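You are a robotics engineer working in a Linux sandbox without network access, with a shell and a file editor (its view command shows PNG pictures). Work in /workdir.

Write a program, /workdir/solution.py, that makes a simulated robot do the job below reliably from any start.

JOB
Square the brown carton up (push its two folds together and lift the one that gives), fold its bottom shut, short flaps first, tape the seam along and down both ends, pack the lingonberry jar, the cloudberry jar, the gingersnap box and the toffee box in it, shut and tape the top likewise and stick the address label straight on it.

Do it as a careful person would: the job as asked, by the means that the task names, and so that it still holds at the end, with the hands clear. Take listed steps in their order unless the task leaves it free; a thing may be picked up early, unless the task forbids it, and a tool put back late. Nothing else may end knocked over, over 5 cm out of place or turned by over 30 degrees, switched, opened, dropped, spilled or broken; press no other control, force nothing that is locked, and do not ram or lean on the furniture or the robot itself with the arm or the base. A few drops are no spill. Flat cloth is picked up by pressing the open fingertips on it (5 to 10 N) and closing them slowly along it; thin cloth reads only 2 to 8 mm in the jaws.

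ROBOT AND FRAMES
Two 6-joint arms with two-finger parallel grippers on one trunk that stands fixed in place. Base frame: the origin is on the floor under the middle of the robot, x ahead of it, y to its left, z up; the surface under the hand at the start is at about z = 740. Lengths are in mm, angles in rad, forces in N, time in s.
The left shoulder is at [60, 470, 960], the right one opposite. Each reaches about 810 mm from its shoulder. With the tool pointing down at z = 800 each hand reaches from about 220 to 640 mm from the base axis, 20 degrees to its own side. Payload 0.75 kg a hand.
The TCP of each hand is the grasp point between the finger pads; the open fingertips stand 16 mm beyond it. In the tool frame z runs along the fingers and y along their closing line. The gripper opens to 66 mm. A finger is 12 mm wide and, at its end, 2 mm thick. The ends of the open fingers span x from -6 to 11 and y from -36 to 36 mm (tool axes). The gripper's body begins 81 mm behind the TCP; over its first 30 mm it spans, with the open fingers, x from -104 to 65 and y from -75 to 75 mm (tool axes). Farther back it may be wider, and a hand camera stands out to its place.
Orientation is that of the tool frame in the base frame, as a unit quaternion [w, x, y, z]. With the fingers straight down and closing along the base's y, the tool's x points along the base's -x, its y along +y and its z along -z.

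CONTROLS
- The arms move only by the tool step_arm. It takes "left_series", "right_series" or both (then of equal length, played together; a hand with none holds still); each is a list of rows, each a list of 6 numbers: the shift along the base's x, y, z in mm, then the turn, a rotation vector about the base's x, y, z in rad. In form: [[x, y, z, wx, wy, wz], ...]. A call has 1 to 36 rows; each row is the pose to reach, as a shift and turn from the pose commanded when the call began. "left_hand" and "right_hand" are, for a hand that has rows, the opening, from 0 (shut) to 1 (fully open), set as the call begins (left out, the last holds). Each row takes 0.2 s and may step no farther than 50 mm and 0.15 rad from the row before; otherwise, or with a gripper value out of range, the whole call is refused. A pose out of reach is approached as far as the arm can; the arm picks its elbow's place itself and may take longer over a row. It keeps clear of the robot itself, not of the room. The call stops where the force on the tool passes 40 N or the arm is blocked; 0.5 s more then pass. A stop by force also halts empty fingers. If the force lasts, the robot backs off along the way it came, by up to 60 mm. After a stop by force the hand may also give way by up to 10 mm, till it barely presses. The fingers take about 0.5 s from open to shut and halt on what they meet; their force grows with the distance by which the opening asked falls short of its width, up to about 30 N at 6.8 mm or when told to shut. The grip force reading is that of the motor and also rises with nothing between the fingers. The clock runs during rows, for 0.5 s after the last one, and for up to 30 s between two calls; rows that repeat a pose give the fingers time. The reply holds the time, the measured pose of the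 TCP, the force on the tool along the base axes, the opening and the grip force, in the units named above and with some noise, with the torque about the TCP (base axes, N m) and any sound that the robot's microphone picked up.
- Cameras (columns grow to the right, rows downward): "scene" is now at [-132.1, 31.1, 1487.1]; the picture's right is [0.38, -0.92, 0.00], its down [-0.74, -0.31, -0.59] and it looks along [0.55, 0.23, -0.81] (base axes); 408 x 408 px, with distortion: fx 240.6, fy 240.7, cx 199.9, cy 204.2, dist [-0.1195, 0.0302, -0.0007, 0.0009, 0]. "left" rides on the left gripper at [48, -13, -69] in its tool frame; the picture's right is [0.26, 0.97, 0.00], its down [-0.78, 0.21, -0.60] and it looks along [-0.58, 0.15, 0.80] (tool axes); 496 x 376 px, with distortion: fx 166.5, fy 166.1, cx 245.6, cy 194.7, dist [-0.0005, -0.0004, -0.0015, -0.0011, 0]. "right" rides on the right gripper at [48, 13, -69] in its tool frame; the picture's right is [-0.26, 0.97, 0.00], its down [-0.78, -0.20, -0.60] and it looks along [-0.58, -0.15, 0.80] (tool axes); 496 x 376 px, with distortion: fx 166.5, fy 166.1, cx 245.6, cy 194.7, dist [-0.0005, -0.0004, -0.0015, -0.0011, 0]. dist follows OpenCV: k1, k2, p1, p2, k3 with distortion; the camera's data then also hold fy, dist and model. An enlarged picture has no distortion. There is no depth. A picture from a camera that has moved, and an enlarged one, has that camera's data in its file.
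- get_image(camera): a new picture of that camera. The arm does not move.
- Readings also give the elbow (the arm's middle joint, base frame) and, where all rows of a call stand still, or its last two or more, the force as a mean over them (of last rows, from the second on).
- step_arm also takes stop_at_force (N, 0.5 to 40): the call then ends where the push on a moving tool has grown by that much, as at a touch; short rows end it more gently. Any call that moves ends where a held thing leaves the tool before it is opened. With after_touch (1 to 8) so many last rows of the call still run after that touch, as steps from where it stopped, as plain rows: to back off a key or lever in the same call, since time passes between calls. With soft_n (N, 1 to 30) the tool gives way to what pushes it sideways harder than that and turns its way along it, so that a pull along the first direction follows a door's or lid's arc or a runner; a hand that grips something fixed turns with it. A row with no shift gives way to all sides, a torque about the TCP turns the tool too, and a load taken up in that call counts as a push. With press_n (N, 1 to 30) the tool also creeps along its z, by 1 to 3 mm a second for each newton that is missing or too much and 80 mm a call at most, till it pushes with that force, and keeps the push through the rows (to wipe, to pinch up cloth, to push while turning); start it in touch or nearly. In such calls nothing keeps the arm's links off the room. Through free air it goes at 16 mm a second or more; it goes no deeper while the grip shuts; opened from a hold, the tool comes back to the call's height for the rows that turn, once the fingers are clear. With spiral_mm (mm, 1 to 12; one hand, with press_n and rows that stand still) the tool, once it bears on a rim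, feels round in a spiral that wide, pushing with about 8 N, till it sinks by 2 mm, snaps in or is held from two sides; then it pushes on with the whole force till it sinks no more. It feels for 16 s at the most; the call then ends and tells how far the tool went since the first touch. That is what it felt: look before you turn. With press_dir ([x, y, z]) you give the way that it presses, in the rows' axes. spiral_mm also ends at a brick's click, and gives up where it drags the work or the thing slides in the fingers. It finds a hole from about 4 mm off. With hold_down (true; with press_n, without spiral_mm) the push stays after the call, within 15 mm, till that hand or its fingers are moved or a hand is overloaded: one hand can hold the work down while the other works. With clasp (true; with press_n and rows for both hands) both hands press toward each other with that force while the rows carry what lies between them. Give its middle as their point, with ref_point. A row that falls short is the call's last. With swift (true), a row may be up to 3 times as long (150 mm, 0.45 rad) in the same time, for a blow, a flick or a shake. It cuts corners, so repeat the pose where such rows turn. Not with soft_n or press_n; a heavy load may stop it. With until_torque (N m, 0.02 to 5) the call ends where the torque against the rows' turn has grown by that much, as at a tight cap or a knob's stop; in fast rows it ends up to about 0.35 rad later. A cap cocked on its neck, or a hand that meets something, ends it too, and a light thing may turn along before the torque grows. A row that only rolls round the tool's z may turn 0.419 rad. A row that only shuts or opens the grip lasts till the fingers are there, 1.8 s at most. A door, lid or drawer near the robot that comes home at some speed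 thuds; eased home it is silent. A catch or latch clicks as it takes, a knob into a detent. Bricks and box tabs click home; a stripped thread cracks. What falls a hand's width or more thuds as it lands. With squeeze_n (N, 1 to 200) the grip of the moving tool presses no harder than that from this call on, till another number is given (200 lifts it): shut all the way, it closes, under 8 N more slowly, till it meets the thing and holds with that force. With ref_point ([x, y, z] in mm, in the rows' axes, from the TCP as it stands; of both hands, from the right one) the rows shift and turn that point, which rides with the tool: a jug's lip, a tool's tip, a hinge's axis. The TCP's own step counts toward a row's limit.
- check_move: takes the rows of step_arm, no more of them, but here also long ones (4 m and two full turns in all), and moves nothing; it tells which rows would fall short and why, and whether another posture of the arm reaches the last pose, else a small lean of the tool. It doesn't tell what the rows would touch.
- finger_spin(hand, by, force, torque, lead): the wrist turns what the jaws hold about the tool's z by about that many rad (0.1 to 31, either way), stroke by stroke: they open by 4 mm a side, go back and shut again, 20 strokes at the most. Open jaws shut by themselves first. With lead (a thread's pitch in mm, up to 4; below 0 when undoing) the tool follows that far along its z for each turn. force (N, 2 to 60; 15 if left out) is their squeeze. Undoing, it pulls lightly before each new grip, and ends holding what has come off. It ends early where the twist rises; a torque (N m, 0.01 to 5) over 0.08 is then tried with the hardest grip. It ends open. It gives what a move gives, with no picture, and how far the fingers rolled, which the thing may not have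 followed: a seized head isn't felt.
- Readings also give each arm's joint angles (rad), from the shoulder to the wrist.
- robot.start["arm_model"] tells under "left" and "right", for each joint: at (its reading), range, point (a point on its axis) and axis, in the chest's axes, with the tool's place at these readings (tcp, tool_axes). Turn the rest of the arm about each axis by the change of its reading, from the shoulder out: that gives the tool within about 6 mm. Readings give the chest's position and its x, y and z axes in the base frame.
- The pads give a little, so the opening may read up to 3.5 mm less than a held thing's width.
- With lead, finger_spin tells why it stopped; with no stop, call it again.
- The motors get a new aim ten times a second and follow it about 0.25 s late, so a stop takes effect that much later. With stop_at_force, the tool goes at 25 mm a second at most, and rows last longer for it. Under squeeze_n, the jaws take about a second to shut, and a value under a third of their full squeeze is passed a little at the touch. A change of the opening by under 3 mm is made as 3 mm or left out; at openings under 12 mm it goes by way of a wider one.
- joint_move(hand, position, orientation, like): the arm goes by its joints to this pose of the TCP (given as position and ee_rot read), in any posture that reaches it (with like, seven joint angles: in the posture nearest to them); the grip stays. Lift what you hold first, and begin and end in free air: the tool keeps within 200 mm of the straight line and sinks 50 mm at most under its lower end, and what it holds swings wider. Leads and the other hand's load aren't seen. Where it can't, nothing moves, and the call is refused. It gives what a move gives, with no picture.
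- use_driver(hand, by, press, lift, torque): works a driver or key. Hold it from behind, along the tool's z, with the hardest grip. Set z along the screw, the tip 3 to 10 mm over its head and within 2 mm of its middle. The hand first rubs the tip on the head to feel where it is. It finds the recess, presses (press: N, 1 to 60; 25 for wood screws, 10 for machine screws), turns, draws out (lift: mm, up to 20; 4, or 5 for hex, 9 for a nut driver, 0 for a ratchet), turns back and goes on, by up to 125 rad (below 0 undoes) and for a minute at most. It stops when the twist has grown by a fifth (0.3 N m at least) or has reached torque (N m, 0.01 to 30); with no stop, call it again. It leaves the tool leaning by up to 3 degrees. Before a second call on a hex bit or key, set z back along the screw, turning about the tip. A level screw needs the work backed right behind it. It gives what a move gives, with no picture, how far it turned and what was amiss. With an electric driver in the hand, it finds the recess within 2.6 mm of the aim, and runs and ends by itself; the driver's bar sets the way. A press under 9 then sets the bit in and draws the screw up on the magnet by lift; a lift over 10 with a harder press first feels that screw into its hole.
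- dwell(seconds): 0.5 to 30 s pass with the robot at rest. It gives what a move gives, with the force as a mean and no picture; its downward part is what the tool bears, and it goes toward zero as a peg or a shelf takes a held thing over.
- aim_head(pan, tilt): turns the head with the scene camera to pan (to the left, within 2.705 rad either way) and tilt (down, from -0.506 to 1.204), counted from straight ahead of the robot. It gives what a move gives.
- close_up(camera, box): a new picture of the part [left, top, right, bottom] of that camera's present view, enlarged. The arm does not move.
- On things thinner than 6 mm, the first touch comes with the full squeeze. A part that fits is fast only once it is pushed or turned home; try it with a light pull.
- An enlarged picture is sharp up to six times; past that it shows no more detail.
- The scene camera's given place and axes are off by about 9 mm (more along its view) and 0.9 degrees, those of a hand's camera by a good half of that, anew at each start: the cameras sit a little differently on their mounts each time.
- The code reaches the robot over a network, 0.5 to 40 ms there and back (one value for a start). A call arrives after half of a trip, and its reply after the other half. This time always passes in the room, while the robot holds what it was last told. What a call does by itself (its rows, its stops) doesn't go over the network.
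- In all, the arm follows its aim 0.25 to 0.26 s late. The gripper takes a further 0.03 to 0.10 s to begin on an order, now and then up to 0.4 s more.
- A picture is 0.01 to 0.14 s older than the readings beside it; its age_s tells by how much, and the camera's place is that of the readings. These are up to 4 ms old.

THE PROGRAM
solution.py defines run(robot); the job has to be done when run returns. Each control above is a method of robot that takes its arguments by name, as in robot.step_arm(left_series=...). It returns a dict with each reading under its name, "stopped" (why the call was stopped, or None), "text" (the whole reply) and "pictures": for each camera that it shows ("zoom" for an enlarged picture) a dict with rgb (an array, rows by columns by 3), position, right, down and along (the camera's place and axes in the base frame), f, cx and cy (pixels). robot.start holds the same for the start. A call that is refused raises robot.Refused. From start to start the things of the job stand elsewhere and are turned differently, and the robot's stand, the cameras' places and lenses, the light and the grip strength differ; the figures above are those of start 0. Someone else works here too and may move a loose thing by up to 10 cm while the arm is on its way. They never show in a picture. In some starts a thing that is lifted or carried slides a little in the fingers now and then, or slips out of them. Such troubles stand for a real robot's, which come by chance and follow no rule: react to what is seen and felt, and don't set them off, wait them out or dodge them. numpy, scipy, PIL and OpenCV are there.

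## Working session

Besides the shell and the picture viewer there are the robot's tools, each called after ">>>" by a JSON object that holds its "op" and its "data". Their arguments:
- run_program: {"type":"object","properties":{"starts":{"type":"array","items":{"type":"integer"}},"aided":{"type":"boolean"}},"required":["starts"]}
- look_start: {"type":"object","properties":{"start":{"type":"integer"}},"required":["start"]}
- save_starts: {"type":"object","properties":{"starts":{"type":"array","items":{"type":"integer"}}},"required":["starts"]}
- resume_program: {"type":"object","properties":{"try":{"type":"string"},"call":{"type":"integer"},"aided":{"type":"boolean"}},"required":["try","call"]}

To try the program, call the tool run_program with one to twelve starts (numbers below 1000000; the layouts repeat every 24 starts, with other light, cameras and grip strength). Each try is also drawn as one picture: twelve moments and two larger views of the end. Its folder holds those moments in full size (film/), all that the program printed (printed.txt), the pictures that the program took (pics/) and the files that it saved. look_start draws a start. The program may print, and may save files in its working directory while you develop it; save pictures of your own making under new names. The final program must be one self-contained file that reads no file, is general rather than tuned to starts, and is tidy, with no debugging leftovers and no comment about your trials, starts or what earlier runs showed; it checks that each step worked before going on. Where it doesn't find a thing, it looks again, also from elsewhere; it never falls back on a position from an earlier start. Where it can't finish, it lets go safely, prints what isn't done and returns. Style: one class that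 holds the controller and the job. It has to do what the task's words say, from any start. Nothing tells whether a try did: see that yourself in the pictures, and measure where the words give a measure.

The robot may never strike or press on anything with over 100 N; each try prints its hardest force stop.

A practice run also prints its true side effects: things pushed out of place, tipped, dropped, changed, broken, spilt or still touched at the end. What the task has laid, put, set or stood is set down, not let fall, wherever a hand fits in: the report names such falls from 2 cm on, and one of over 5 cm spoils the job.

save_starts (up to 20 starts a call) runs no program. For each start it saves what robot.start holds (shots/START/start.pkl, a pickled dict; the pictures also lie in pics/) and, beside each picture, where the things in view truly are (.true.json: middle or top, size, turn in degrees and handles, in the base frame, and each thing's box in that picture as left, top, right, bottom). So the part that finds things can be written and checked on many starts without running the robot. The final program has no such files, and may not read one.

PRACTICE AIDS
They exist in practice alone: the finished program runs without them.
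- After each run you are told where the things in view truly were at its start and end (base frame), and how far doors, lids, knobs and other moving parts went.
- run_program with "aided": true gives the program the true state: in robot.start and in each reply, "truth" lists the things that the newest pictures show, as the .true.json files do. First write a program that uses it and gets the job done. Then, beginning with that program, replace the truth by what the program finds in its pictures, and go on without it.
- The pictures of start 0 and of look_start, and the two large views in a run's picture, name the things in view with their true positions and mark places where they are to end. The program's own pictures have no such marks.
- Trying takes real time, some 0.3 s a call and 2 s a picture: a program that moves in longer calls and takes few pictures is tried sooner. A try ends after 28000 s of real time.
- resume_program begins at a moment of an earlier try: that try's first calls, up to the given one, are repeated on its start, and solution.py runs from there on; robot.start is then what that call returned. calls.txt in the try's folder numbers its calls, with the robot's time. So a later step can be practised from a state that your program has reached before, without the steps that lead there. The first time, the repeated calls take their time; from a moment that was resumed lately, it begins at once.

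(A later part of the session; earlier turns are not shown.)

>>> {"op": "resume_program", "data": {"try": "032_start8", "call": 64, "aided": true}}

```text
start 8: the program ran to its end; ended at 133 s after 20 calls; force stops 0; side effects: none; picture: runs/035_start8/film.png
truly, at the start (base frame, mm): brown carton middle [442.0, -133.0, 742.0], turned -89.0 degrees; lingonberry jar middle [321.0, 153.0, 781.0], turned 87.0 degrees; brown carton inside top [398.0, -134.0, 813.0], turned -89.0 degrees; cloudberry jar middle [327.0, 263.0, 781.0], turned 87.0 degrees; gingersnap box middle [408.0, 148.0, 768.0], turned 87.0 degrees; toffee box middle [414.0, 258.0, 765.0], turned 87.0 degrees; address label middle [518.0, 76.0, 815.0], turned -84.0 degrees; preserve board middle [366.0, 206.0, 744.0], turned 87.0 degrees; label feeder middle [544.0, 79.0, 777.0], turned -84.0 degrees; brown carton left bottom flap middle [360.0, -105.0, 748.0], turned to 0.0 degrees (shut 90.0, open 0.0); brown carton front bottom flap middle [356.0, -135.0, 742.0], turned to 0.0 degrees (shut 90.0, open 0.0); brown carton back bottom flap middle [359.0, -275.0, 751.0], turned to 0.0 degrees (shut 90.0, open 0.0); brown carton left wall middle [442.0, -103.0, 748.0], turned to 2.0 degrees (shut 90.0, open 0.0); brown carton back wall middle [445.0, -273.0, 751.0], turned to 178.0 degrees (shut 90.0, open 0.0); brown carton left top flap middle [524.0, -102.0, 748.0], turned to 0.0 degrees (shut 90.0, open 0.0); brown carton front top flap middle [529.0, -132.0, 742.0], turned to 0.0 degrees (shut 90.0, open 0.0)
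truly, at the end (base frame, mm): brown carton middle [254.0, -125.0, 861.0], turned -83.0 degrees; lingonberry jar middle [321.0, 153.0, 781.0], turned 87.0 degrees; brown carton inside top [326.0, -116.0, 906.0], turned -83.0 degrees; cloudberry jar middle [327.0, 263.0, 781.0], turned 87.0 degrees; gingersnap box middle [408.0, 148.0, 768.0], turned 87.0 degrees; toffee box middle [414.0, 258.0, 765.0], turned 87.0 degrees; address label middle [518.0, 76.0, 815.0], turned -84.0 degrees; brown carton right bottom flap middle [335.0, -184.0, 905.0], turned to 94.7 degrees (shut 90.0, open 0.0); brown carton left bottom flap middle [317.0, -53.0, 905.0], turned to 95.9 degrees (shut 90.0, open 0.0); brown carton right wall middle [338.0, -220.0, 861.0], turned to 88.1 degrees (shut 90.0, open 0.0); brown carton left wall middle [315.0, -17.0, 861.0], turned to 88.1 degrees (shut 90.0, open 0.0); brown carton front bottom flap middle [255.0, -125.0, 948.0], turned to 0.1 degrees (shut 90.0, open 0.0); brown carton back bottom flap middle [398.0, -112.0, 948.0], turned to 0.0 degrees (shut 90.0, open 0.0); brown carton back wall middle [398.0, -112.0, 861.0], turned to 91.9 degrees (shut 90.0, open 0.0); brown carton right top flap middle [338.0, -220.0, 779.0], turned to -0.0 degrees (shut 90.0, open 0.0); brown carton left top flap middle [315.0, -17.0, 779.0], turned to 0.0 degrees (shut 90.0, open 0.0)
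truly, parts that move: brown carton left bottom flap turns from 90 (shut) to 0 (open) degrees: 0 at the start, 0 to 160.1 on the way, 95.9 at the end; brown carton front bottom flap turns from 90 (shut) to 0 (open) degrees: 0 at the start, 0 to 0.1 on the way, 0.1 at the end; brown carton back bottom flap turns from 90 (shut) to 0 (open) degrees: 0 at the start, 0 to 0 on the way, 0 at the end; brown carton left wall turns from 90 (shut) to 0 (open) degrees: 2 at the start, 2 to 88.1 on the way, 88.1 at the end; brown carton back wall turns from 90 (shut) to 0 (open) degrees: 178 at the start, 91.9 to 178 on the way, 91.9 at the end; brown carton left top flap turns from 90 (shut) to 0 (open) degrees: 0 at the start, 0 to 0 on the way, 0 at the end; brown carton front top flap turns from 90 (shut) to 0 (open) degrees: 0 at the start, 0 to 2.6 on the way, 1.7 at the end; brown carton right wall turns from 90 (shut) to 0 (open) degrees: 86.4 at the start, 86.1 to 88.1 on the way, 88.1 at the end
[-1.  -0.1 -0. ] [-1.  -0.1 -0. ]
69 90 [87.3, 87.5, 0.1, 0.0] 87.8 [258.0, -123.0, 861.0] -84.0 [-1.1 -0.9 -1.9] [-2.2  1.2 -1.5]
71 135 [126.6, 129.1, 0.1, 0.0] 87.8 [256.0, -123.0, 861.0] -84.0 [-1.   3.4 -3.6] [-1.  -1.6 -1. ]
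74 145 [138.0, 138.4, 0.1, 0.0] 87.9 [256.0, -123.0, 861.0] -84.0 [-0.7  3.  -2.5] [-0.  -2.1 -1.2]
76 155 [149.2, 147.0, 0.1, 0.0] 87.7 [255.0, -124.0, 861.0] -84.0 [ 0.5  2.2 -0.9] [ 0.5 -2.9 -1.3]
78 165 [160.0, 155.7, 0.1, 0.0] 87.6 [255.0, -125.0, 861.0] -83.0 [ 0.8  2.5 -0.8] [ 0.2 -3.1 -0.8]
82 rel [95.9, 94.7, 0.1, 0.0] 88.1 [254.0, -125.0, 861.0] -83.0 [ 1.6 -0.1  4.4] [ 0.2 -0.2  4. ]
saved sf at call 84
```

```bash
cd /workdir; python3 dev/mont.py L 3 480 's[01]*.png'
```

```text
(1440, 480) 3
```

View /workdir/pics/m.png

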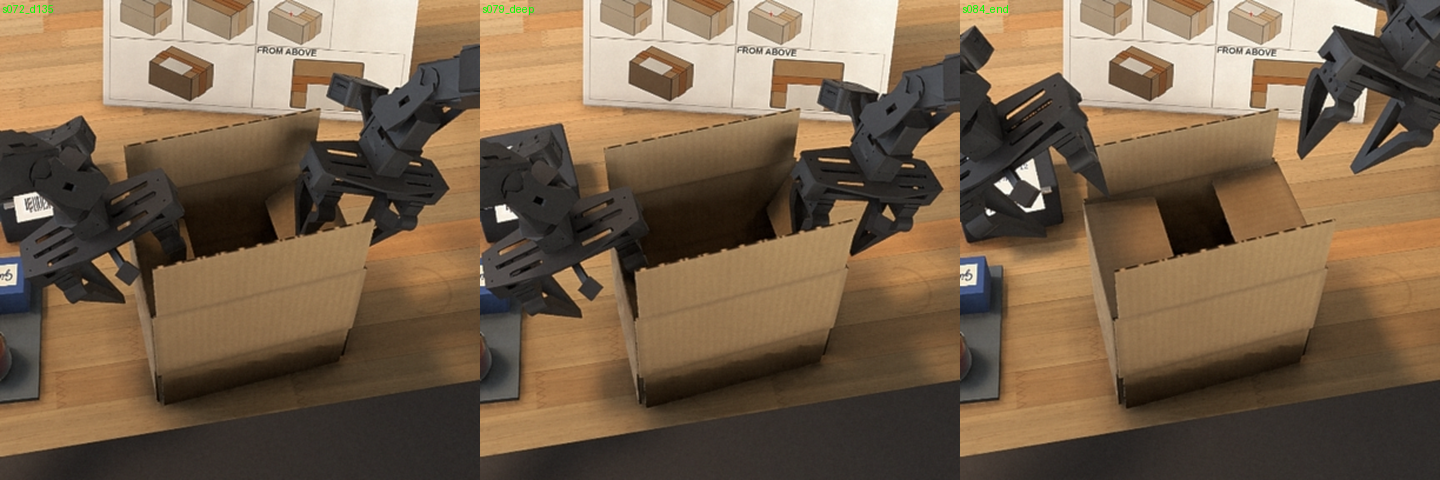

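```bash
cd /workdir; ls; ls dev; ls runs | tail -5; wc -l dev/*.py
```

```text
__pycache__
dev
pics
runs
shots
solution.py
start0
007_start20.pkl
007_start8.pkl
a.txt
b.txt
c0_geom.py
c1_motion.py
c2_cal.py
cal.py
cal8.pkl
dev.py
drag16.pkl
e1.py
e10.py
e11.py
e12.py
e13.py
e14.py
e15.py
e16.py
e17.py
e18.py
e19.py
e2.py
e20.py
e21.py
e22.py
e3.py
e4.py
e5.py
e7.py
e8.py
e9.py
fit.py
fr.py
grip13.pkl
lay.py
lib.py
mk.py
mk.sh
mock.py
mont.py
sf32.pkl
sq24.pkl
st32.pkl
t80.pkl
tools.py
vert13.pkl
xv.py
031_start8
032_start8
033_start8
034_start8
035_start8
  155 dev/c0_geom.py
  203 dev/c1_motion.py
  132 dev/c2_cal.py
   60 dev/cal.py
   67 dev/dev.py
   28 dev/e1.py
   25 dev/e10.py
   28 dev/e11.py
   14 dev/e12.py
   20 dev/e13.py
   21 dev/e14.py
   20 dev/e15.py
   22 dev/e16.py
   16 dev/e17.py
   16 dev/e18.py
   31 dev/e19.py
   28 dev/e2.py
   17 dev/e20.py
   19 dev/e21.py
   22 dev/e22.py
   22 dev/e3.py
   16 dev/e4.py
   27 dev/e5.py
   26 dev/e7.py
   19 dev/e8.py
   33 dev/e9.py
   52 dev/fit.py
   17 dev/fr.py
   26 dev/lay.py
  116 dev/lib.py
   10 dev/mk.py
   48 dev/mock.py
   22 dev/mont.py
   15 dev/tools.py
   50 dev/xv.py
 1443 total
```

```bash
cd /workdir/dev; cat c0_geom.py; cat c1_motion.py
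```

```text
import math

import cv2
import numpy as np
from scipy.optimize import least_squares
from scipy.spatial.transform import Rotation

HANDS = ('left', 'right')
TABLE = 740.0
UP = np.array([0.0, 0.0, 1.0])
DOWN = np.diag([-1.0, 1.0, -1.0])
FLANGE = np.array([[0.0, 0.0, 1.0], [0.0, 1.0, 0.0], [-1.0, 0.0, 0.0]])
JOINT_RANGE = np.array([[-3.054, 3.054], [-1.815, 1.221], [0.035, 3.106],
                        [-3.054, 3.054], [-1.832, 2.199], [-3.054, 3.054]])
TIP = 16.0                                  # fingertips beyond the TCP


class Failed(Exception):
    """A step of the job can't be done."""


def vec(*values):
    return np.array(values, float)


def unit(v):
    return np.asarray(v, float) / np.linalg.norm(v)


def turn(rotvec):
    return cv2.Rodrigues(np.asarray(rotvec, float))[0]


def turn_of(matrix):
    return Rotation.from_matrix(matrix).as_rotvec()


def rx(degrees):
    c, s = math.cos(math.radians(degrees)), math.sin(math.radians(degrees))
    return np.array([[1, 0, 0], [0, c, -s], [0, s, c]])


def ry(degrees):
    c, s = math.cos(math.radians(degrees)), math.sin(math.radians(degrees))
    return np.array([[c, 0, s], [0, 1, 0], [-s, 0, c]])


def rz(degrees):
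    c, s = math.cos(math.radians(degrees)), math.sin(math.radians(degrees))
    return np.array([[c, -s, 0], [s, c, 0], [0, 0, 1]])


def wrap(degrees, period=360.0):
    return (degrees + period / 2) % period - period / 2


def tool(heading, dip=90.0, roll=0.0):
    """Tool axes for fingers that point along a heading, `dip` degrees below level.
    At roll 0 the jaws close sideways and the hand's camera is underneath."""
    return rz(heading) @ ry(dip - 90) @ DOWN @ rz(roll)


def arm_frames(hand, q):
    """Shoulder, elbow, wrist, the six joint axes and the tool's axes."""
    side = -1 if hand == 'left' else 1
    a = np.degrees(q)
    shoulder = vec(60, -470 * side, 960)
    upper = rz(side * a[0]) @ ry(a[1])
    fore = upper @ ry(a[2] - 90)
    rolled = fore @ rx(side * a[3])
    axes = rolled @ ry(a[4]) @ rx(side * a[5]) @ FLANGE
    elbow = shoulder + upper @ vec(60, 0, 300)
    joints = np.array([side * UP, upper[:, 1], upper[:, 1], side * fore[:, 0], rolled[:, 1], side * axes[:, 2]])
    return shoulder, elbow, elbow + 300 * fore[:, 0], joints, axes


def forward(hand, q):
    _, _, wrist, _, axes = arm_frames(hand, q)
    return wrist + 200 * axes[:, 2], axes


def postures(hand, position, axes, margin=0.07):
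    """The joint angles for a tool pose: with the wrist bent either way, as far as the joints allow."""
    side = -1 if hand == 'left' else 1
    w = np.asarray(position) - 200 * axes[:, 2] - vec(60, -470 * side, 960)
    upper, crank, span = math.hypot(60, 300), math.atan2(60, 300), np.linalg.norm(w)
    if not 100 < span < upper + 294:
        return []
    yaw = math.atan2(w[1], w[0])
    q2 = math.atan2(math.hypot(w[0], w[1]), w[2]) - crank - math.acos((upper**2 + span**2 - 9e4) / (2 * upper * span))
    q3 = math.pi + crank - math.acos((upper**2 + 9e4 - span**2) / (600 * upper))
    m = (rz(math.degrees(yaw)) @ ry(math.degrees(q2 + q3) - 90)).T @ axes @ FLANGE.T
    both = [vec(side * yaw, q2, q3, side * math.atan2(s * m[1, 0], -s * m[2, 0]),
                s * math.acos(min(1.0, max(-1.0, m[0, 0]))), side * math.atan2(s * m[0, 1], s * m[0, 2])) for s in (1, -1)]
    return [q for q in both if (q > JOINT_RANGE[:, 0] + margin).all() and (q < JOINT_RANGE[:, 1] - margin).all()]


def inverse(hand, position, axes, near=np.zeros(6)):
    """The joint angles nearest to `near` for a tool pose; None where it is out of reach."""
    return min(postures(hand, position, axes), key=lambda q: np.abs(q - near).sum(), default=None)


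def joint_loads(hand, q, mass=None, centre=None):
    """Gravity's torque on each joint (N m): of the arm itself, or of a mass at `centre` (tool axes)."""
    shoulder, elbow, wrist, joints, axes = arm_frames(hand, q)
    pivots = (shoulder, shoulder, elbow, wrist, wrist, wrist)
    if mass is None:
        masses = ((0.8, shoulder + 0.7 * (elbow - shoulder), 1), (0.75, elbow + 0.6 * (wrist - elbow), 2),
                  (0.72, wrist + axes @ vec(-8, 0, 90), 5))
    else:
        masses = ((mass, wrist + axes @ (vec(0, 0, 200) + centre), 5),)
    return np.array([sum(m * 0.00981 * (joints[j][1] * (at - pivots[j])[0] - joints[j][0] * (at - pivots[j])[1])
                         for m, at, link in masses if link >= j) for j in range(6)])


def project(view, points):
    p = np.atleast_2d(points) - view['position']
    depth = np.maximum(p @ view['along'], 1e-3)
    x, y = p @ view['right'] / depth, p @ view['down'] / depth
    if 'dist' in view:
        k1, k2, p1, p2, k3 = view['dist']
        r2 = np.minimum(x * x + y * y, 4.0)
        gain = 1 + r2 * (k1 + r2 * (k2 + r2 * k3))
        x, y = (x * gain + 2 * p1 * x * y + p2 * (r2 + 2 * x * x),
                y * gain + p1 * (r2 + 2 * y * y) + 2 * p2 * x * y)
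    return np.column_stack([view['f'] * x + view['cx'], view.get('fy', view['f']) * y + view['cy']])


def rays(view, pixels):
    pixels = np.atleast_2d(np.asarray(pixels, float))
    n = (pixels - (view['cx'], view['cy'])) / (view['f'], view.get('fy', view['f']))
    if 'dist' in view:
        n = cv2.undistortPoints(n[:, None, :], np.eye(3), np.asarray(view['dist'], float))[:, 0, :]
    d = n[:, :1] * view['right'] + n[:, 1:] * view['down'] + view['along']
    return d / np.linalg.norm(d, axis=1, keepdims=True)


def on_level(view, pixels, z):
    d = rays(view, pixels)
    return view['position'] + d * ((z - view['position'][2]) / d[:, 2])[:, None]


def displaced(view, position, rotation):
    """The same picture, taken from `position` by the camera turned by `rotation`."""
    return {**view, 'position': position, **{k: rotation @ view[k] for k in ('right', 'down', 'along')}}


def resample(view, origin, across, along, size):
    """The picture as it falls on a plane: pixel (u, v) shows origin + u * across + v * along."""
    u, v = np.meshgrid(np.arange(size[0]), np.arange(size[1]))
    points = origin + u.reshape(-1, 1) * across + v.reshape(-1, 1) * along
    pixels = np.clip(project(view, points), -50, 5000).astype(np.float32).reshape(size[1], size[0], 2)
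    return cv2.remap(view['rgb'], pixels, None, cv2.INTER_LINEAR)


class Motion:
    SAG = vec(0, -3.3, -1.1, 0, 0, 0) / 1000              # rad for each N m of the arm's weight
    RUB = vec(2.2, 7.0, 7.5, 3.0, 3.0, 2.6) / 1000        # rad that a joint trails its command
    RUB_LOADED = vec(0, 1.5, 0, 0, 0, 0) / 1000           # and more for each N m

    def init_motion(self, robot):
        self.robot = robot
        self.reading = robot.start
        self.joint_error = {h: np.zeros(6) for h in HANDS}
        self.mount_error = {c: np.zeros(6) for c in HANDS + ('scene',)}
        self.aim, self.sent, self.slack, self.trim = {}, {}, {}, {}
        self.load = {h: None for h in HANDS}
        for hand in HANDS:
            self.restart(hand)
            self.resync(hand)

    # ------------------------------------------------------------------ arms

    def call(self, name, **arguments):
        reply = getattr(self.robot, name)(**arguments)
        if 'left_position' in reply:
            self.reading = reply
        return reply

    def read_joints(self, hand):
        return np.delete(np.array(self.reading[hand + '_joint angles'], float), 2)

    def joints(self, hand):
        return self.read_joints(hand) + self.joint_error[hand]

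    def pose(self, hand):
        return forward(hand, self.joints(hand))

    def aimed(self, hand):
        return forward(hand, self.aim[hand])

    def width(self, hand):
        return self.reading[hand + '_gripper_width']

    def restart(self, hand):
        """Take the arm's present pose as the commanded one."""
        self.aim[hand] = self.joints(hand)
        self.sent[hand] = self.read_joints(hand)
        self.slack[hand] = np.zeros(6)
        self.trim[hand] = np.zeros(6)

    def resync(self, hand):
        """In free air: reckon the commanded pose anew from the reading."""
        self.aim[hand] = self.joints(hand)
        self.trim[hand] = np.zeros(6)
        self.sent[hand] = self.order(hand, self.aim[hand])

    def order(self, hand, q):
        """The joint command that brings the soft, rubbing joints to the true angles q."""
        self.slack[hand] = np.clip(self.slack[hand] + (q - self.aim[hand]) / 0.002, -1, 1)
        self.trim[hand] = self.trim[hand] * np.exp(-np.abs(q - self.aim[hand]) / 0.08)
        self.aim[hand] = q
        weight = joint_loads(hand, q)
        rubbing = self.slack[hand] * (self.RUB + self.RUB_LOADED * np.abs(weight))
        return q - self.joint_error[hand] + self.SAG * weight + rubbing + self.trim[hand]

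    def send(self, orders, grips=None, **options):
        """Play lists of joint commands; says whether the arms went through without a stop."""
        hands = list(orders)
        last = {h: self.sent[h] for h in hands}
        rows = []
        for step in zip(*orders.values()):
            step = dict(zip(hands, step))
            parts = max(self.row_count(h, last[h], step[h], 46, 0.135) for h in hands)
            rows += [{h: last[h] + (step[h] - last[h]) * (k + 1) / parts for h in hands} for k in range(parts)]
            last = step
        while rows:
            series = {h: [] for h in hands}
            begin = {h: forward(h, self.sent[h]) for h in hands}
            count = 0
            for row in rows[:36]:
                poses = {h: forward(h, row[h]) for h in hands}
                turns = {h: turn_of(poses[h][1] @ begin[h][1].T) for h in hands}
                if max(np.linalg.norm(t) for t in turns.values()) > 2.8:
                    break
                for h in hands:
                    series[h].append([float(v) for v in (*(poses[h][0] - begin[h][0]), *turns[h])])
                count += 1
            arguments = {h + '_series': series[h] for h in hands}
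            arguments.update({h + '_hand': float(np.clip(w / 66.0, 0, 1)) for h, w in (grips or {}).items()})
            if self.call('step_arm', **arguments, **options)['stopped']:
                for h in hands:
                    self.restart(h)
                return False
            self.sent.update(rows[count - 1])
            rows = rows[count:]
        return True

    @staticmethod
    def row_count(hand, q0, q1, stride, swing):
        (p0, r0), (p1, r1) = forward(hand, q0), forward(hand, q1)
        return max(1, math.ceil(max(np.linalg.norm(p1 - p0) / stride, np.linalg.norm(turn_of(r1 @ r0.T)) / swing)))

    def play(self, tracks, grips=None, rest=0, **options):
        """Play lists of true joint angles, one list a hand; the shorter list waits at its end."""
        length = max(len(t) for t in tracks.values()) + rest
        orders = {h: [self.order(h, t[min(i, len(t) - 1)]) for i in range(length)] for h, t in tracks.items()}
        return self.send(orders, grips, **options)

    def trace(self, paths, stride=20.0, swing=0.09, start=None):
        """Joint tracks along straight lines through poses (position, axes), the hands in step."""
        q = {h: (start or self.aim)[h] for h in paths}
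        here = {h: forward(h, q[h]) for h in paths}
        tracks = {h: [] for h in paths}
        for i in range(max(len(p) for p in paths.values())):
            goal = {h: p[min(i, len(p) - 1)] for h, p in paths.items()}
            shift = {h: goal[h][0] - here[h][0] for h in paths}
            spin = {h: turn_of(goal[h][1] @ here[h][1].T) for h in paths}
            count = max(1, *(math.ceil(max(np.linalg.norm(shift[h]) / stride, np.linalg.norm(spin[h]) / swing) - 1e-6)
                             for h in paths))
            for h in paths:
                for k in range(1, count + 1):
                    found = inverse(h, here[h][0] + shift[h] * k / count, turn(spin[h] * k / count) @ here[h][1], q[h])
                    if found is None or np.abs(found - q[h]).max() > 1.0:
                        raise Failed(f'the {h} hand cannot reach {np.round(goal[h][0])}')
                    q[h] = found
                    tracks[h].append(found)
            here = goal
        return tracks

    def follow(self, paths, stride=20.0, swing=0.09, grips=None, **options):
        return self.play(self.trace(paths, stride, swing), grips, **options)

    def move(self, hand, position, axes=None, grip=None, **options):
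        axes = self.aimed(hand)[1] if axes is None else axes
        return self.follow({hand: [(position, axes)]}, grips=None if grip is None else {hand: grip}, **options)

    def shift(self, hand, by, **options):
        return self.move(hand, self.aimed(hand)[0] + by, **options)

    def grip(self, grips, rows=3, **options):
        return self.send({h: [self.sent[h]] * rows for h in grips}, grips, **options)

    def swing(self, goals, grips=None, pace=1.0):
        """Go to joint angles through free air."""
        tracks = {}
        for hand, q in goals.items():
            way = [self.aim[hand] + (q - self.aim[hand]) * s for s in np.linspace(0, 1, 9)]
            count = sum(self.row_count(hand, a, b, 4.0 * pace, 0.012 * pace) for a, b in zip(way, way[1:])) // 10 + 2
            count = max(count, math.ceil(np.abs(q - way[0]).max() / 0.13 / pace))
            tracks[hand] = [way[0] + (q - way[0]) * (1 - (1 - s)**1.3) for s in np.linspace(0, 1, count + 1)[1:]]
        return self.play(tracks, grips)

    def best_start(self, hand, path):
        """The posture at a path's first pose from which the path is easiest to follow."""
        rated = []
        for q in postures(hand, *path[0]):
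            try:
                track = np.array([q] + self.trace({hand: path}, start={hand: q})[hand])
            except Failed:
                continue
            rated.append((np.abs(track[:, [3, 5]]).max() + 0.2 * np.abs(q - self.aim[hand]).sum(), tuple(q)))
        if not rated:
            raise Failed(f'the {hand} hand cannot reach {np.round(path[0][0])}')
        return np.array(min(rated)[1])

    def swing_to(self, goals, grips=None, pace=1.0):
        return self.swing({h: self.best_start(h, g if isinstance(g, list) else [g]) for h, g in goals.items()}, grips, pace)

    def lag(self, hand):
        """How far the TCP is behind its aim."""
        return self.aimed(hand)[0] - self.pose(hand)[0]

    def settle(self, *hands, within=1.0):
        """In free air: take out what is left between aim and reading."""
        for _ in range(3):
            off = [h for h in hands if np.linalg.norm(self.lag(h)) > within
                   or np.abs(self.aim[h] - self.joints(h)).max() > 0.012 * within]
            if not off:
                return
            orders = {}
            for h in off:
                miss = self.aim[h] - self.joints(h)
                moving = np.abs(miss) > 0.0012
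                self.trim[h] = self.trim[h] + np.where(moving, miss, 0)
                self.slack[h] = np.where(moving, np.sign(miss), self.slack[h])
                orders[h] = [self.order(h, self.aim[h])] * 2
            self.send(orders)

    # --------------------------------------------------------------- cameras

    def corrected(self, camera, picture, q=None, joint_error=None, mount=None):
        """A picture with its camera's true place."""
        mount = self.mount_error[camera] if mount is None else mount
        if camera == 'scene':
            axes = np.column_stack([picture['right'], picture['down'], picture['along']])
            return displaced(picture, picture['position'] + axes @ mount[:3], axes @ turn(mount[3:]) @ axes.T)
        q = self.read_joints(camera) if q is None else q
        joint_error = self.joint_error[camera] if joint_error is None else joint_error
        (p0, r0), (p1, r1) = forward(camera, q), forward(camera, q + joint_error)
        return displaced(picture, p1 + r1 @ (r0.T @ (picture['position'] - p0) + mount[:3]), r1 @ turn(mount[3:]) @ r0.T)

    def picture(self, camera):
        return self.call('get_image', camera=camera)['pictures'][camera]

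    def enlarged(self, camera, box):
        return self.call('close_up', camera=camera, box=[int(round(v)) for v in box])['pictures']['zoom']
```

```bash
cd /workdir/dev; cat c2_cal.py; echo ------; cat dev.py; echo ------; cat mk.py; echo -----; cat mock.py; echo -----; cat mont.py; echo ----; cat lay.py
```

```text
class Calib:
    MAP_ORIGIN, MAP_STEP, MAP_SIZE = vec(900, 720, TABLE), 1.5, (1040, 480)

    # ----------------------------------------------------------- calibration

    def table_map(self, view):
        return resample(view, self.MAP_ORIGIN, vec(0, -self.MAP_STEP, 0), vec(-self.MAP_STEP, 0, 0), self.MAP_SIZE)

    def map_points(self, pixels):
        return self.MAP_ORIGIN - self.MAP_STEP * np.column_stack([pixels[:, 1], pixels[:, 0], 0 * pixels[:, 0]])

    @staticmethod
    def grain(image):
        """The wood's pattern without the shading, and where there is wood."""
        f = image.astype(np.float32) + 4
        wood = (f[..., 0] > 1.08 * f[..., 1]) & (f[..., 1] > 1.05 * f[..., 2]) & (f[..., 0] > 35)
        wood = cv2.erode(wood.astype(np.uint8), np.ones((5, 5), np.uint8)).astype(np.float32)
        level = np.log(f[..., 1] + f[..., 2]) * wood
        fine, coarse = (cv2.GaussianBlur(level, (0, 0), s) / (cv2.GaussianBlur(wood, (0, 0), s) + 1e-4) for s in (1, 6))
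        return np.clip(fine - coarse, -0.1, 0.1) * wood, wood

    def match_grain(self, reference, view, search):
        """Pixels of a hand's picture, and the points of the table's map that they show."""
        pattern, wood = self.grain(self.table_map(view))
        half, pairs = 14, []
        edge = half + search
        for v in range(edge, self.MAP_SIZE[1] - edge, 12):
            for u in range(edge, self.MAP_SIZE[0] - edge, 12):
                patch = np.s_[v - half:v + half + 1, u - half:u + half + 1]
                away = self.MAP_ORIGIN - self.MAP_STEP * vec(v, u, 0) - view['position']
                if math.hypot(away[0], away[1]) > -1.8 * away[2] or wood[patch].mean() < 0.95:
                    continue
                score = cv2.matchTemplate(reference[v - edge:v + edge + 1, u - edge:u + edge + 1], pattern[patch],
                                          cv2.TM_CCOEFF_NORMED)
                _, best, _, (i, j) = cv2.minMaxLoc(score)
                if best < 0.55 or not (0 < i < 2 * search and 0 < j < 2 * search):
                    continue
                bend_u, bend_v = 2 * best - score[j, i - 1] - score[j, i + 1], 2 * best - score[j - 1, i] - score[j + 1, i]
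                if min(bend_u, bend_v) > 0.01:
                    pairs.append((u, v, u + i - search + (score[j, i + 1] - score[j, i - 1]) / (2 * bend_u),
                                  v + j - search + (score[j + 1, i] - score[j - 1, i]) / (2 * bend_v)))
        return np.array(pairs, float).reshape(-1, 4)

    def register(self, reference, view, search):
        """Tie a hand's picture to the table's map: pixels and map points, or None."""
        x = np.zeros(6)
        for reach in (search, 8, 4):
            current = displaced(view, view['position'] + x[:3], turn(x[3:]))
            pairs = self.match_grain(reference, current, reach)
            if len(pairs) < 12:
                return None
            pixels, points = project(current, self.map_points(pairs[:, :2])), self.map_points(pairs[:, 2:])
            good = np.ones(len(pairs), bool)
            if reach == search:
                good = cv2.estimateAffine2D(pairs[:, :2].copy(), pairs[:, 2:].copy(), ransacReprojThreshold=3)[1][:, 0] > 0

            def misses(x, keep):
                return project(displaced(view, view['position'] + x[:3], turn(x[3:])), points[keep]) - pixels[keep]

            x = least_squares(lambda x: np.r_[misses(x, good).ravel(), x[:3] / 30, x[3:] / 0.1], x, loss='cauchy',
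                              f_scale=0.6, x_scale=[1, 1, 1, 0.004, 0.004, 0.004]).x
        good = np.linalg.norm(misses(x, slice(None)), axis=1) < 1.0
        if good.sum() < max(14, 0.5 * len(good)):
            return None
        keep = np.flatnonzero(good)[np.linspace(0, good.sum() - 1, min(30, good.sum())).astype(int)]
        return pixels[keep], points[keep]

    def adjust(self, overview, ties):
        """Fit the joints' and the cameras' errors to all the ties between the hands' pictures and the overview."""
        spread = np.r_[6, 6, 14, [0.011] * 3, *[np.r_[0.02, 0.015, 0.015, [0.04] * 3, 4, 4, 6, [0.007] * 3]] * 2]

        def misses(x):
            scene = self.corrected('scene', overview, mount=x[:6])
            out = [x / spread]
            for hand, picture, q, pixels, scene_pixels in ties:
                own = x[6:18] if hand == 'left' else x[18:]
                view = self.corrected(hand, picture, q, own[:6], own[6:])
                out.append((project(view, on_level(scene, scene_pixels, TABLE)) - pixels).ravel() / 3)
            return np.concatenate(out)

        first = np.r_[self.mount_error['scene'], *[np.r_[self.joint_error[h], self.mount_error[h]] for h in HANDS]]
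        fit = least_squares(misses, first, loss='soft_l1', f_scale=0.5, x_scale=spread)
        self.mount_error['scene'] = fit.x[:6]
        for hand, own in zip(HANDS, (fit.x[6:18], fit.x[18:])):
            self.aim[hand] = self.aim[hand] + own[:6] - self.joint_error[hand]
            self.joint_error[hand], self.mount_error[hand] = own[:6], own[6:]
        return 3 * np.median(np.abs(fit.fun[len(spread):]))

    def park(self, *hands):
        self.swing_to({h: (vec(300, 520 if h == 'left' else -520, 1090), DOWN) for h in hands})

    def calibrate(self):
        """The hands' cameras and the head's camera look at the same wood from several postures."""
        self.park(*HANDS)
        self.call('aim_head', pan=0.0, tilt=0.85)
        overview = self.picture('scene')
        self.tiles = []
        mosaic = np.zeros(self.MAP_SIZE[::-1] + (3,), np.uint8)
        for y in (380, -30, -440):
            u, v = project(overview, vec(470, y, TABLE))[0]
            u = np.clip(u, 63, overview['rgb'].shape[1] - 63)
            self.tiles.append(self.enlarged('scene', (u - 62, v - 62, u + 62, v + 62)))
            part = self.table_map(self.tiles[-1])
            seen = cv2.erode(part.max(axis=2), np.ones((5, 5), np.uint8)) > 0
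            mosaic[seen] = part[seen]
        reference, _ = self.grain(mosaic)
        ties = []
        postures = ((420, 440, 960, 0, 85, 0), (430, 330, 940, 50, 60, 10), (400, 400, 930, 30, 70, 95),
                    (330, 190, 940, 85, 65, 60), (400, 170, 930, 65, 50, -20), (470, 300, 920, 20, 55, -85),
                    (500, 450, 900, -20, 65, -60), (380, 330, 910, 80, 95, 0), (420, 260, 930, 95, 35, 100))
        for x, y, z, heading, dip, roll in postures:
            self.swing_to({h: (vec(x, s * y, z), tool(-s * heading, dip, s * roll)) for h, s in zip(HANDS, (1, -1))})
            for hand in HANDS:
                picture = self.picture(hand)
                known = any(t[0] == hand for t in ties)
                guess = self.corrected(hand, picture)
                drift = self.corrected('scene', overview)
                centre = np.r_[guess['position'][:2], TABLE]
                offset = on_level(overview, project(drift, centre), TABLE)[0] - centre
                guess['position'] = guess['position'] + offset
                found = self.register(reference, guess, 20 if known else 40)
                print(hand, None if found is None else len(found[0]))
                if found is not None:
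                    ties.append((hand, picture, self.read_joints(hand), found[0], project(overview, found[1])))
            if ties:
                miss = self.adjust(overview, ties)
        self.ties, self.overview = ties, overview
        print('miss', miss)
        if min(sum(t[0] == h for t in ties) for h in HANDS) < 4 or miss > 2.0:
            raise Failed('the hands could not be calibrated on the table')

------
import pickle, time, json, os
np.set_printoptions(precision=1, suppress=True, linewidth=170)
class Dev:
    n=0
    def call(self,name,**k):
        self.n+=1
        r=super().call(name,**k)
        if not hasattr(self,'truth'): self.truth={}
        self.take_truth(r)
        if r.get('stopped'): print('STOP',self.n,r['stopped'])
        for l in r['text'].split('\n'):
            if not l.startswith(('time_s','left_','right_','chest','head pan','left joints','right joints','picture','truth','taken','stops so far','stopped in')) and 'times; it has' not in l and l.strip() and name!='check_move': print('  >>',self.n,l[:200])
        return r
    def take_truth(self,r):
        if r.get('truth'):
            self.fresh=set()
            for t in r['truth']:
                k=t['name'].replace('brown carton ','').replace('brown ',''); self.truth[k]=t; self.fresh.add(k)
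    def show(self,*hs,tag=''):
        for h in hs:
            p,R=self.pose(h)
            print(self.n,tag,h[0],'p',p,'lag',self.lag(h),'rot',np.degrees(turn_of(self.aimed(h)[1]@R.T)),'F',np.round(self.reading[h+'_ft_force']),'w',self.width(h),self.reading[h+'_gripper_force'])
    def cs(self,tag=''):
        ab=lambda k:''.join(w[:2] if i==0 else w[0].upper() for i,w in enumerate(k.split()))
        c=self.truth.get('carton') if 'carton' in self.fresh else None
        print(self.n,tag,'%.0fs'%self.reading['time_s'],c and (c['centre'],c['yaw'],c['tilt']),' '.join('%s=%d'%(ab(k),t['now']) for k,t in sorted(self.truth.items()) if 'now' in t and k in self.fresh))
    def dump(self,name):
        pickle.dump({k:v for k,v in self.__dict__.items() if k not in('robot','reading')},open(name+'.pkl','wb')); print('saved',name,'at call',self.n)
    def snap(self,P,span=450,name=None):
        """scene close-up around a point"""
        if getattr(self,'head',None)!=tuple(self.reading['head pan, tilt']) or not hasattr(self,'ov'):
            self.ov=self.picture('scene'); self.head=tuple(self.reading['head pan, tilt'])
        v=self.corrected('scene',self.ov); u=project(v,P)[0]; r=span/2*v['f']/np.linalg.norm(P-v['position'])
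        u=np.clip(u,r+1,407-r)
        z=self.corrected('scene',self.enlarged('scene',(u[0]-r,u[1]-r,u[0]+r,u[1]+r)))
        if name: cv2.imwrite('s%03d_%s.png'%(self.n,name),z['rgb'][...,::-1])
        return z

tcp=lambda tip,R:(tip-16*R[:,2],R)
def gun(roller,travel,theta,dip=0,pinch=vec(-38,-18,-7)):
    t=rz(travel)[:,0]; c,s=math.cos(math.radians(theta)),math.sin(math.radians(theta))
    x=-c*UP-s*t; y=-c*t+s*UP; G=np.column_stack([x,y,np.cross(x,y)])
    return roller+G@(pinch-vec(141.5,-50.5,0)), G@ry(-dip)@DOWN
def gun_truth(b):
    g=b.truth['blue tape gun']
    if not g['handles']: return vec(0,0,0),np.eye(3)
    C=vec(*g['centre']); d=unit(vec(*g['handles'][0])-C); y=b.pose('right')[1][:,1]
    z=unit(np.cross(-d,y)); G=np.column_stack([-d,np.cross(z,-d),z])@rz(-math.degrees(math.atan2(18,94)))
    return C+G@vec(141.5,-50.5,0),G
def gun_show(b,tag=''):
    r,G=gun_truth(b); p,R=b.pose('right')
    print('    roller',r,'in hand',R.T@(r-p),'twist',np.degrees(turn_of(R.T@G@DOWN)),'qlag',(b.aim['right']-b.joints('right'))*1000,[ (k,v) for k,v in b.truth.items() if 'tape' in k and 'gun' not in k])
def at(point,R,local): return point-R@np.asarray(local,float),R
def cframe(b):
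    c=b.truth['carton']; O=vec(*c['centre'][:2],TABLE); Rc=rz(c['yaw']); return (lambda x,y,z:O+Rc@vec(x,y,z)),c['yaw']
def cpose(b):
    """carton axes (x along the long walls, y toward the top flaps, z from front wall to back wall) and the front wall's centre"""
    T=b.truth; c=vec(*T['carton']['centre']); g=lambda k:vec(*T[k]['centre'])
    return c
def flaps(b,tag=''):
    b.picture('scene'); b.cs(tag)
def sframe(b):
    """standing carton: W(x along, y across, z) about its middle"""
    c=b.truth['carton']; yaw=c['yaw']; t=b.truth['right wall']['now'] if 'right wall' in b.fresh else b.truth['left wall']['now']
    up=1 if c['centre'][2]>830 else -1
    O=vec(*c['centre'][:2],TABLE)+rz(yaw)@vec(70*math.cos(math.radians(t)),up*71.75,0)
    return (lambda x,y,z:O+rz(yaw)@vec(x,y,z)),yaw
------
#!/usr/bin/env python3
"""mk.py exp.py [state.pkl]: builds ../solution.py for an experiment"""
import sys,glob,base64,zlib,re,py_compile
src=''.join(open(f).read() for f in sorted(glob.glob('/workdir/dev/c[0-9]*.py')))
classes=[c for c in re.findall(r'^class (\w+):',src,re.M)]
src+='\n'+open('/workdir/dev/dev.py').read()
src+='\nclass B(Dev,%s):\n    def __init__(self,robot):\n        self.truth={}; self.fresh=set(); self.init_motion(robot)\n        if STATE:\n            st=pickle.load(open(STATE,"rb")); self.__dict__.update(st)\n            if "aim" not in st: [(self.restart(h),self.resync(h)) for h in HANDS]\n        self.take_truth(robot.start)\n'%','.join(classes[::-1])
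src+='import base64,zlib\nSTATE=%r\n'%(__import__('os').path.abspath(sys.argv[2]) if len(sys.argv)>2 else None)
src+=open(sys.argv[1]).read()
open('/workdir/solution.py','w').write(src); py_compile.compile('/workdir/solution.py',doraise=True)
-----
#!/usr/bin/env python3
"""kinematic dry run of ../solution.py: mock.py START [state.pkl]"""
import sys,pickle,json,runpy,os,io,contextlib,traceback
import numpy as np
from c0_geom import *
class Refused(Exception): pass
class Mock:
    Refused=Refused
    def __init__(s,i,st):
        s.start=pickle.load(open(f'/workdir/shots/{i}/start.pkl','rb')); th={}
        for c in('scene','left','right'):
            for t in json.load(open(f'/workdir/shots/{i}/pics/000_{c}.true.json'))['things']: th[t['name']]=t
        if i==8: th['blue tape gun']={'name':'blue tape gun','centre':[427,-540,769],'yaw':-9,'tilt':0,'foot_top_z':[0,0],'handles':[]}
        if st and st.get('truth'): th.update({t['name']:t for t in st['truth'].values()})
        s.start['truth']=list(th.values()); s.r=dict(s.start); s.pics=s.start['pictures']; s.t=0
        s.q={h:np.delete(np.array(s.r[h+'_joint angles']),2) for h in HANDS}
        if st and 'sent' in st:
            s.q=dict(st['sent']); s.start=s.rep()
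    def rep(s):
        r=dict(s.r); r['time_s']=s.t; r['text']=''
        for h in HANDS: r[h+'_joint angles']=list(np.insert(s.q[h],2,0)); r[h+'_position']=list(forward(h,s.q[h])[0])
        return r
    def step_arm(s,**k):
        n=0
        for h in HANDS:
            if h+'_hand' in k: s.r[h+'_gripper_width']=66*k[h+'_hand']
            if h+'_series' not in k: continue
            p,R=forward(h,s.q[h]); n=len(k[h+'_series']); last=np.zeros(3),np.eye(3)
            for row in k[h+'_series']:
                T=turn(row[3:]); assert np.linalg.norm(row[:3]-last[0])<=50 and np.linalg.norm(turn_of(T@last[1].T))<=.15,'row too long'
                last=np.array(row[:3]),T
                q=min(postures(h,p+row[:3],T@R,0),key=lambda q:np.abs(q-s.q[h]).sum(),default=None)
                if q is None: print('MOCK unreachable',h,p+row[:3],file=sys.stderr)
                else: s.q[h]=q
        s.t+=.2*n+.5
        return s.rep()
    def get_image(s,camera): return {**s.rep(),'pictures':s.pics}
    def close_up(s,camera,box): return {'text':'','stopped':None,'pictures':{'zoom':s.pics[camera]}}
    def aim_head(s,pan,tilt): return s.rep()
    def dwell(s,seconds): s.t+=seconds; return s.rep()
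os.makedirs('/tmp/mock',exist_ok=True); 
g=runpy.run_path('/workdir/solution.py'); os.chdir('/tmp/mock')
m=Mock(int(sys.argv[1]),pickle.load(open(g['STATE'],'rb')) if g.get('STATE') else None)
o=io.StringIO()
try:
    with contextlib.redirect_stdout(o): g['run'](m)
    print('mock ok, %.0f s'%m.t)
except Exception: print(o.getvalue()[-600:]); traceback.print_exc(limit=-5)
-----
import sys,glob
from PIL import Image, ImageDraw
# usage: mont.py run cols size ids...
run=sorted(glob.glob('/workdir/runs/*'))[-1] if sys.argv[1]=='L' else glob.glob('/workdir/runs/%s_*'%sys.argv[1].zfill(3))[0] if '/' not in sys.argv[1] else sys.argv[1]
cols=int(sys.argv[2]); size=int(sys.argv[3])
fs=[]
for a in sys.argv[4:]:
    if a=='all': fs+=[f for f in sorted(glob.glob(run+'/pics/*.png')) if '/000_' not in f]
    elif a=='film': fs+=sorted(glob.glob(run+'/film/*.png'))
    elif '-' in a and '*' not in a:
        lo,hi=map(int,a.split('-')); fs+=[f for f in sorted(glob.glob(run+'/pics/*.png')) if lo<=int(f.split('/')[-1].split('_')[0])<=hi]
    elif a.isdigit(): fs+=sorted(glob.glob(run+'/pics/%03d_*.png'%int(a)))
    else: fs+=sorted(glob.glob(run+'/'+a))
ims=[Image.open(f).convert('RGB') for f in fs]
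ims=[i.resize((size,int(i.height*size/i.width)),Image.LANCZOS) for i in ims]
rows=(len(ims)+cols-1)//cols
hs=[max(i.height for i in ims[r*cols:(r+1)*cols]) for r in range(rows)]
W=Image.new('RGB',(size*min(cols,len(ims)),sum(hs)))
for k,(i,f) in enumerate(zip(ims,fs)):
    ImageDraw.Draw(i).text((3,3),f.split('/')[-1][:-4],fill=(0,255,0))
    W.paste(i,(size*(k%cols),sum(hs[:k//cols])))
W.save('/workdir/pics/m.png'); print(W.size,len(ims))
----
import json,numpy as np,cv2,math,pickle
from c0_geom import *
def things(i):
    th={}
    for c in('scene','left','right'):
        for t in json.load(open(f'/workdir/shots/{i}/pics/000_{c}.true.json'))['things']: th[t['name']]=t
    return th
if __name__=='__main__':
    ims=[]
    for i in range(24):
        th=things(i); im=np.full((250,420,3),255,np.uint8)
        px=lambda p:(int(190-p[1]/4),int(245-p[0]/3.6))
        px=lambda p:(int(180-p[1]/3.8),int(245-p[0]/3.8))
        def rect(c,yaw,x0,x1,y0,y1,col):
            cv2.polylines(im,[np.array([px(vec(*c)+rz(yaw)@vec(x,y,0)) for x,y in((x0,y0),(x1,y0),(x1,y1),(x0,y1))])],True,col,1,cv2.LINE_AA)
        s=''
        for k,t in th.items():
            if k=='brown carton': rect(t['centre'],t['yaw'],-100,240,-120,120,(0,80,160))
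            elif k=='blue tape gun':
                rect(t['centre'],t['yaw'],-153,-14,-29,-7,(255,0,0)); cv2.circle(im,px(vec(*t['centre'])+rz(t['yaw'])@vec(40,8,0)),14,(0,140,255)); rect(t['centre'],t['yaw'],90,153,-62,-20,(255,0,0))
            elif 'carton' in k or 'shirt' in k or 'size' not in t or 'centre' not in t: continue
            else: a,b=t['size'][:2]; rect(t['centre'],t['yaw'],-a/2,a/2,-b/2,b/2,(0,0,0))
            if k in('brown carton','blue tape gun','label feeder','preserve board','parcel leaflet'): s+=' %s(%d,%d,%d)'%(k.split()[-1][:4],*t['centre'][:2],t['yaw'])
        for y in(470,-470): cv2.circle(im,px((60,y)),4,(0,0,255),-1); cv2.circle(im,px((60,y)),int(600/3.8),(200,200,255))
        cv2.putText(im,str(i),(5,20),0,.7,(0,120,0),2); cv2.rectangle(im,(0,0),(419,249),(0,0,0)); ims.append(im); print(i,s)
    cv2.imwrite('/workdir/pics/m.png',np.vstack([np.hstack(ims[r*4:r*4+4]) for r in range(6)]))
```

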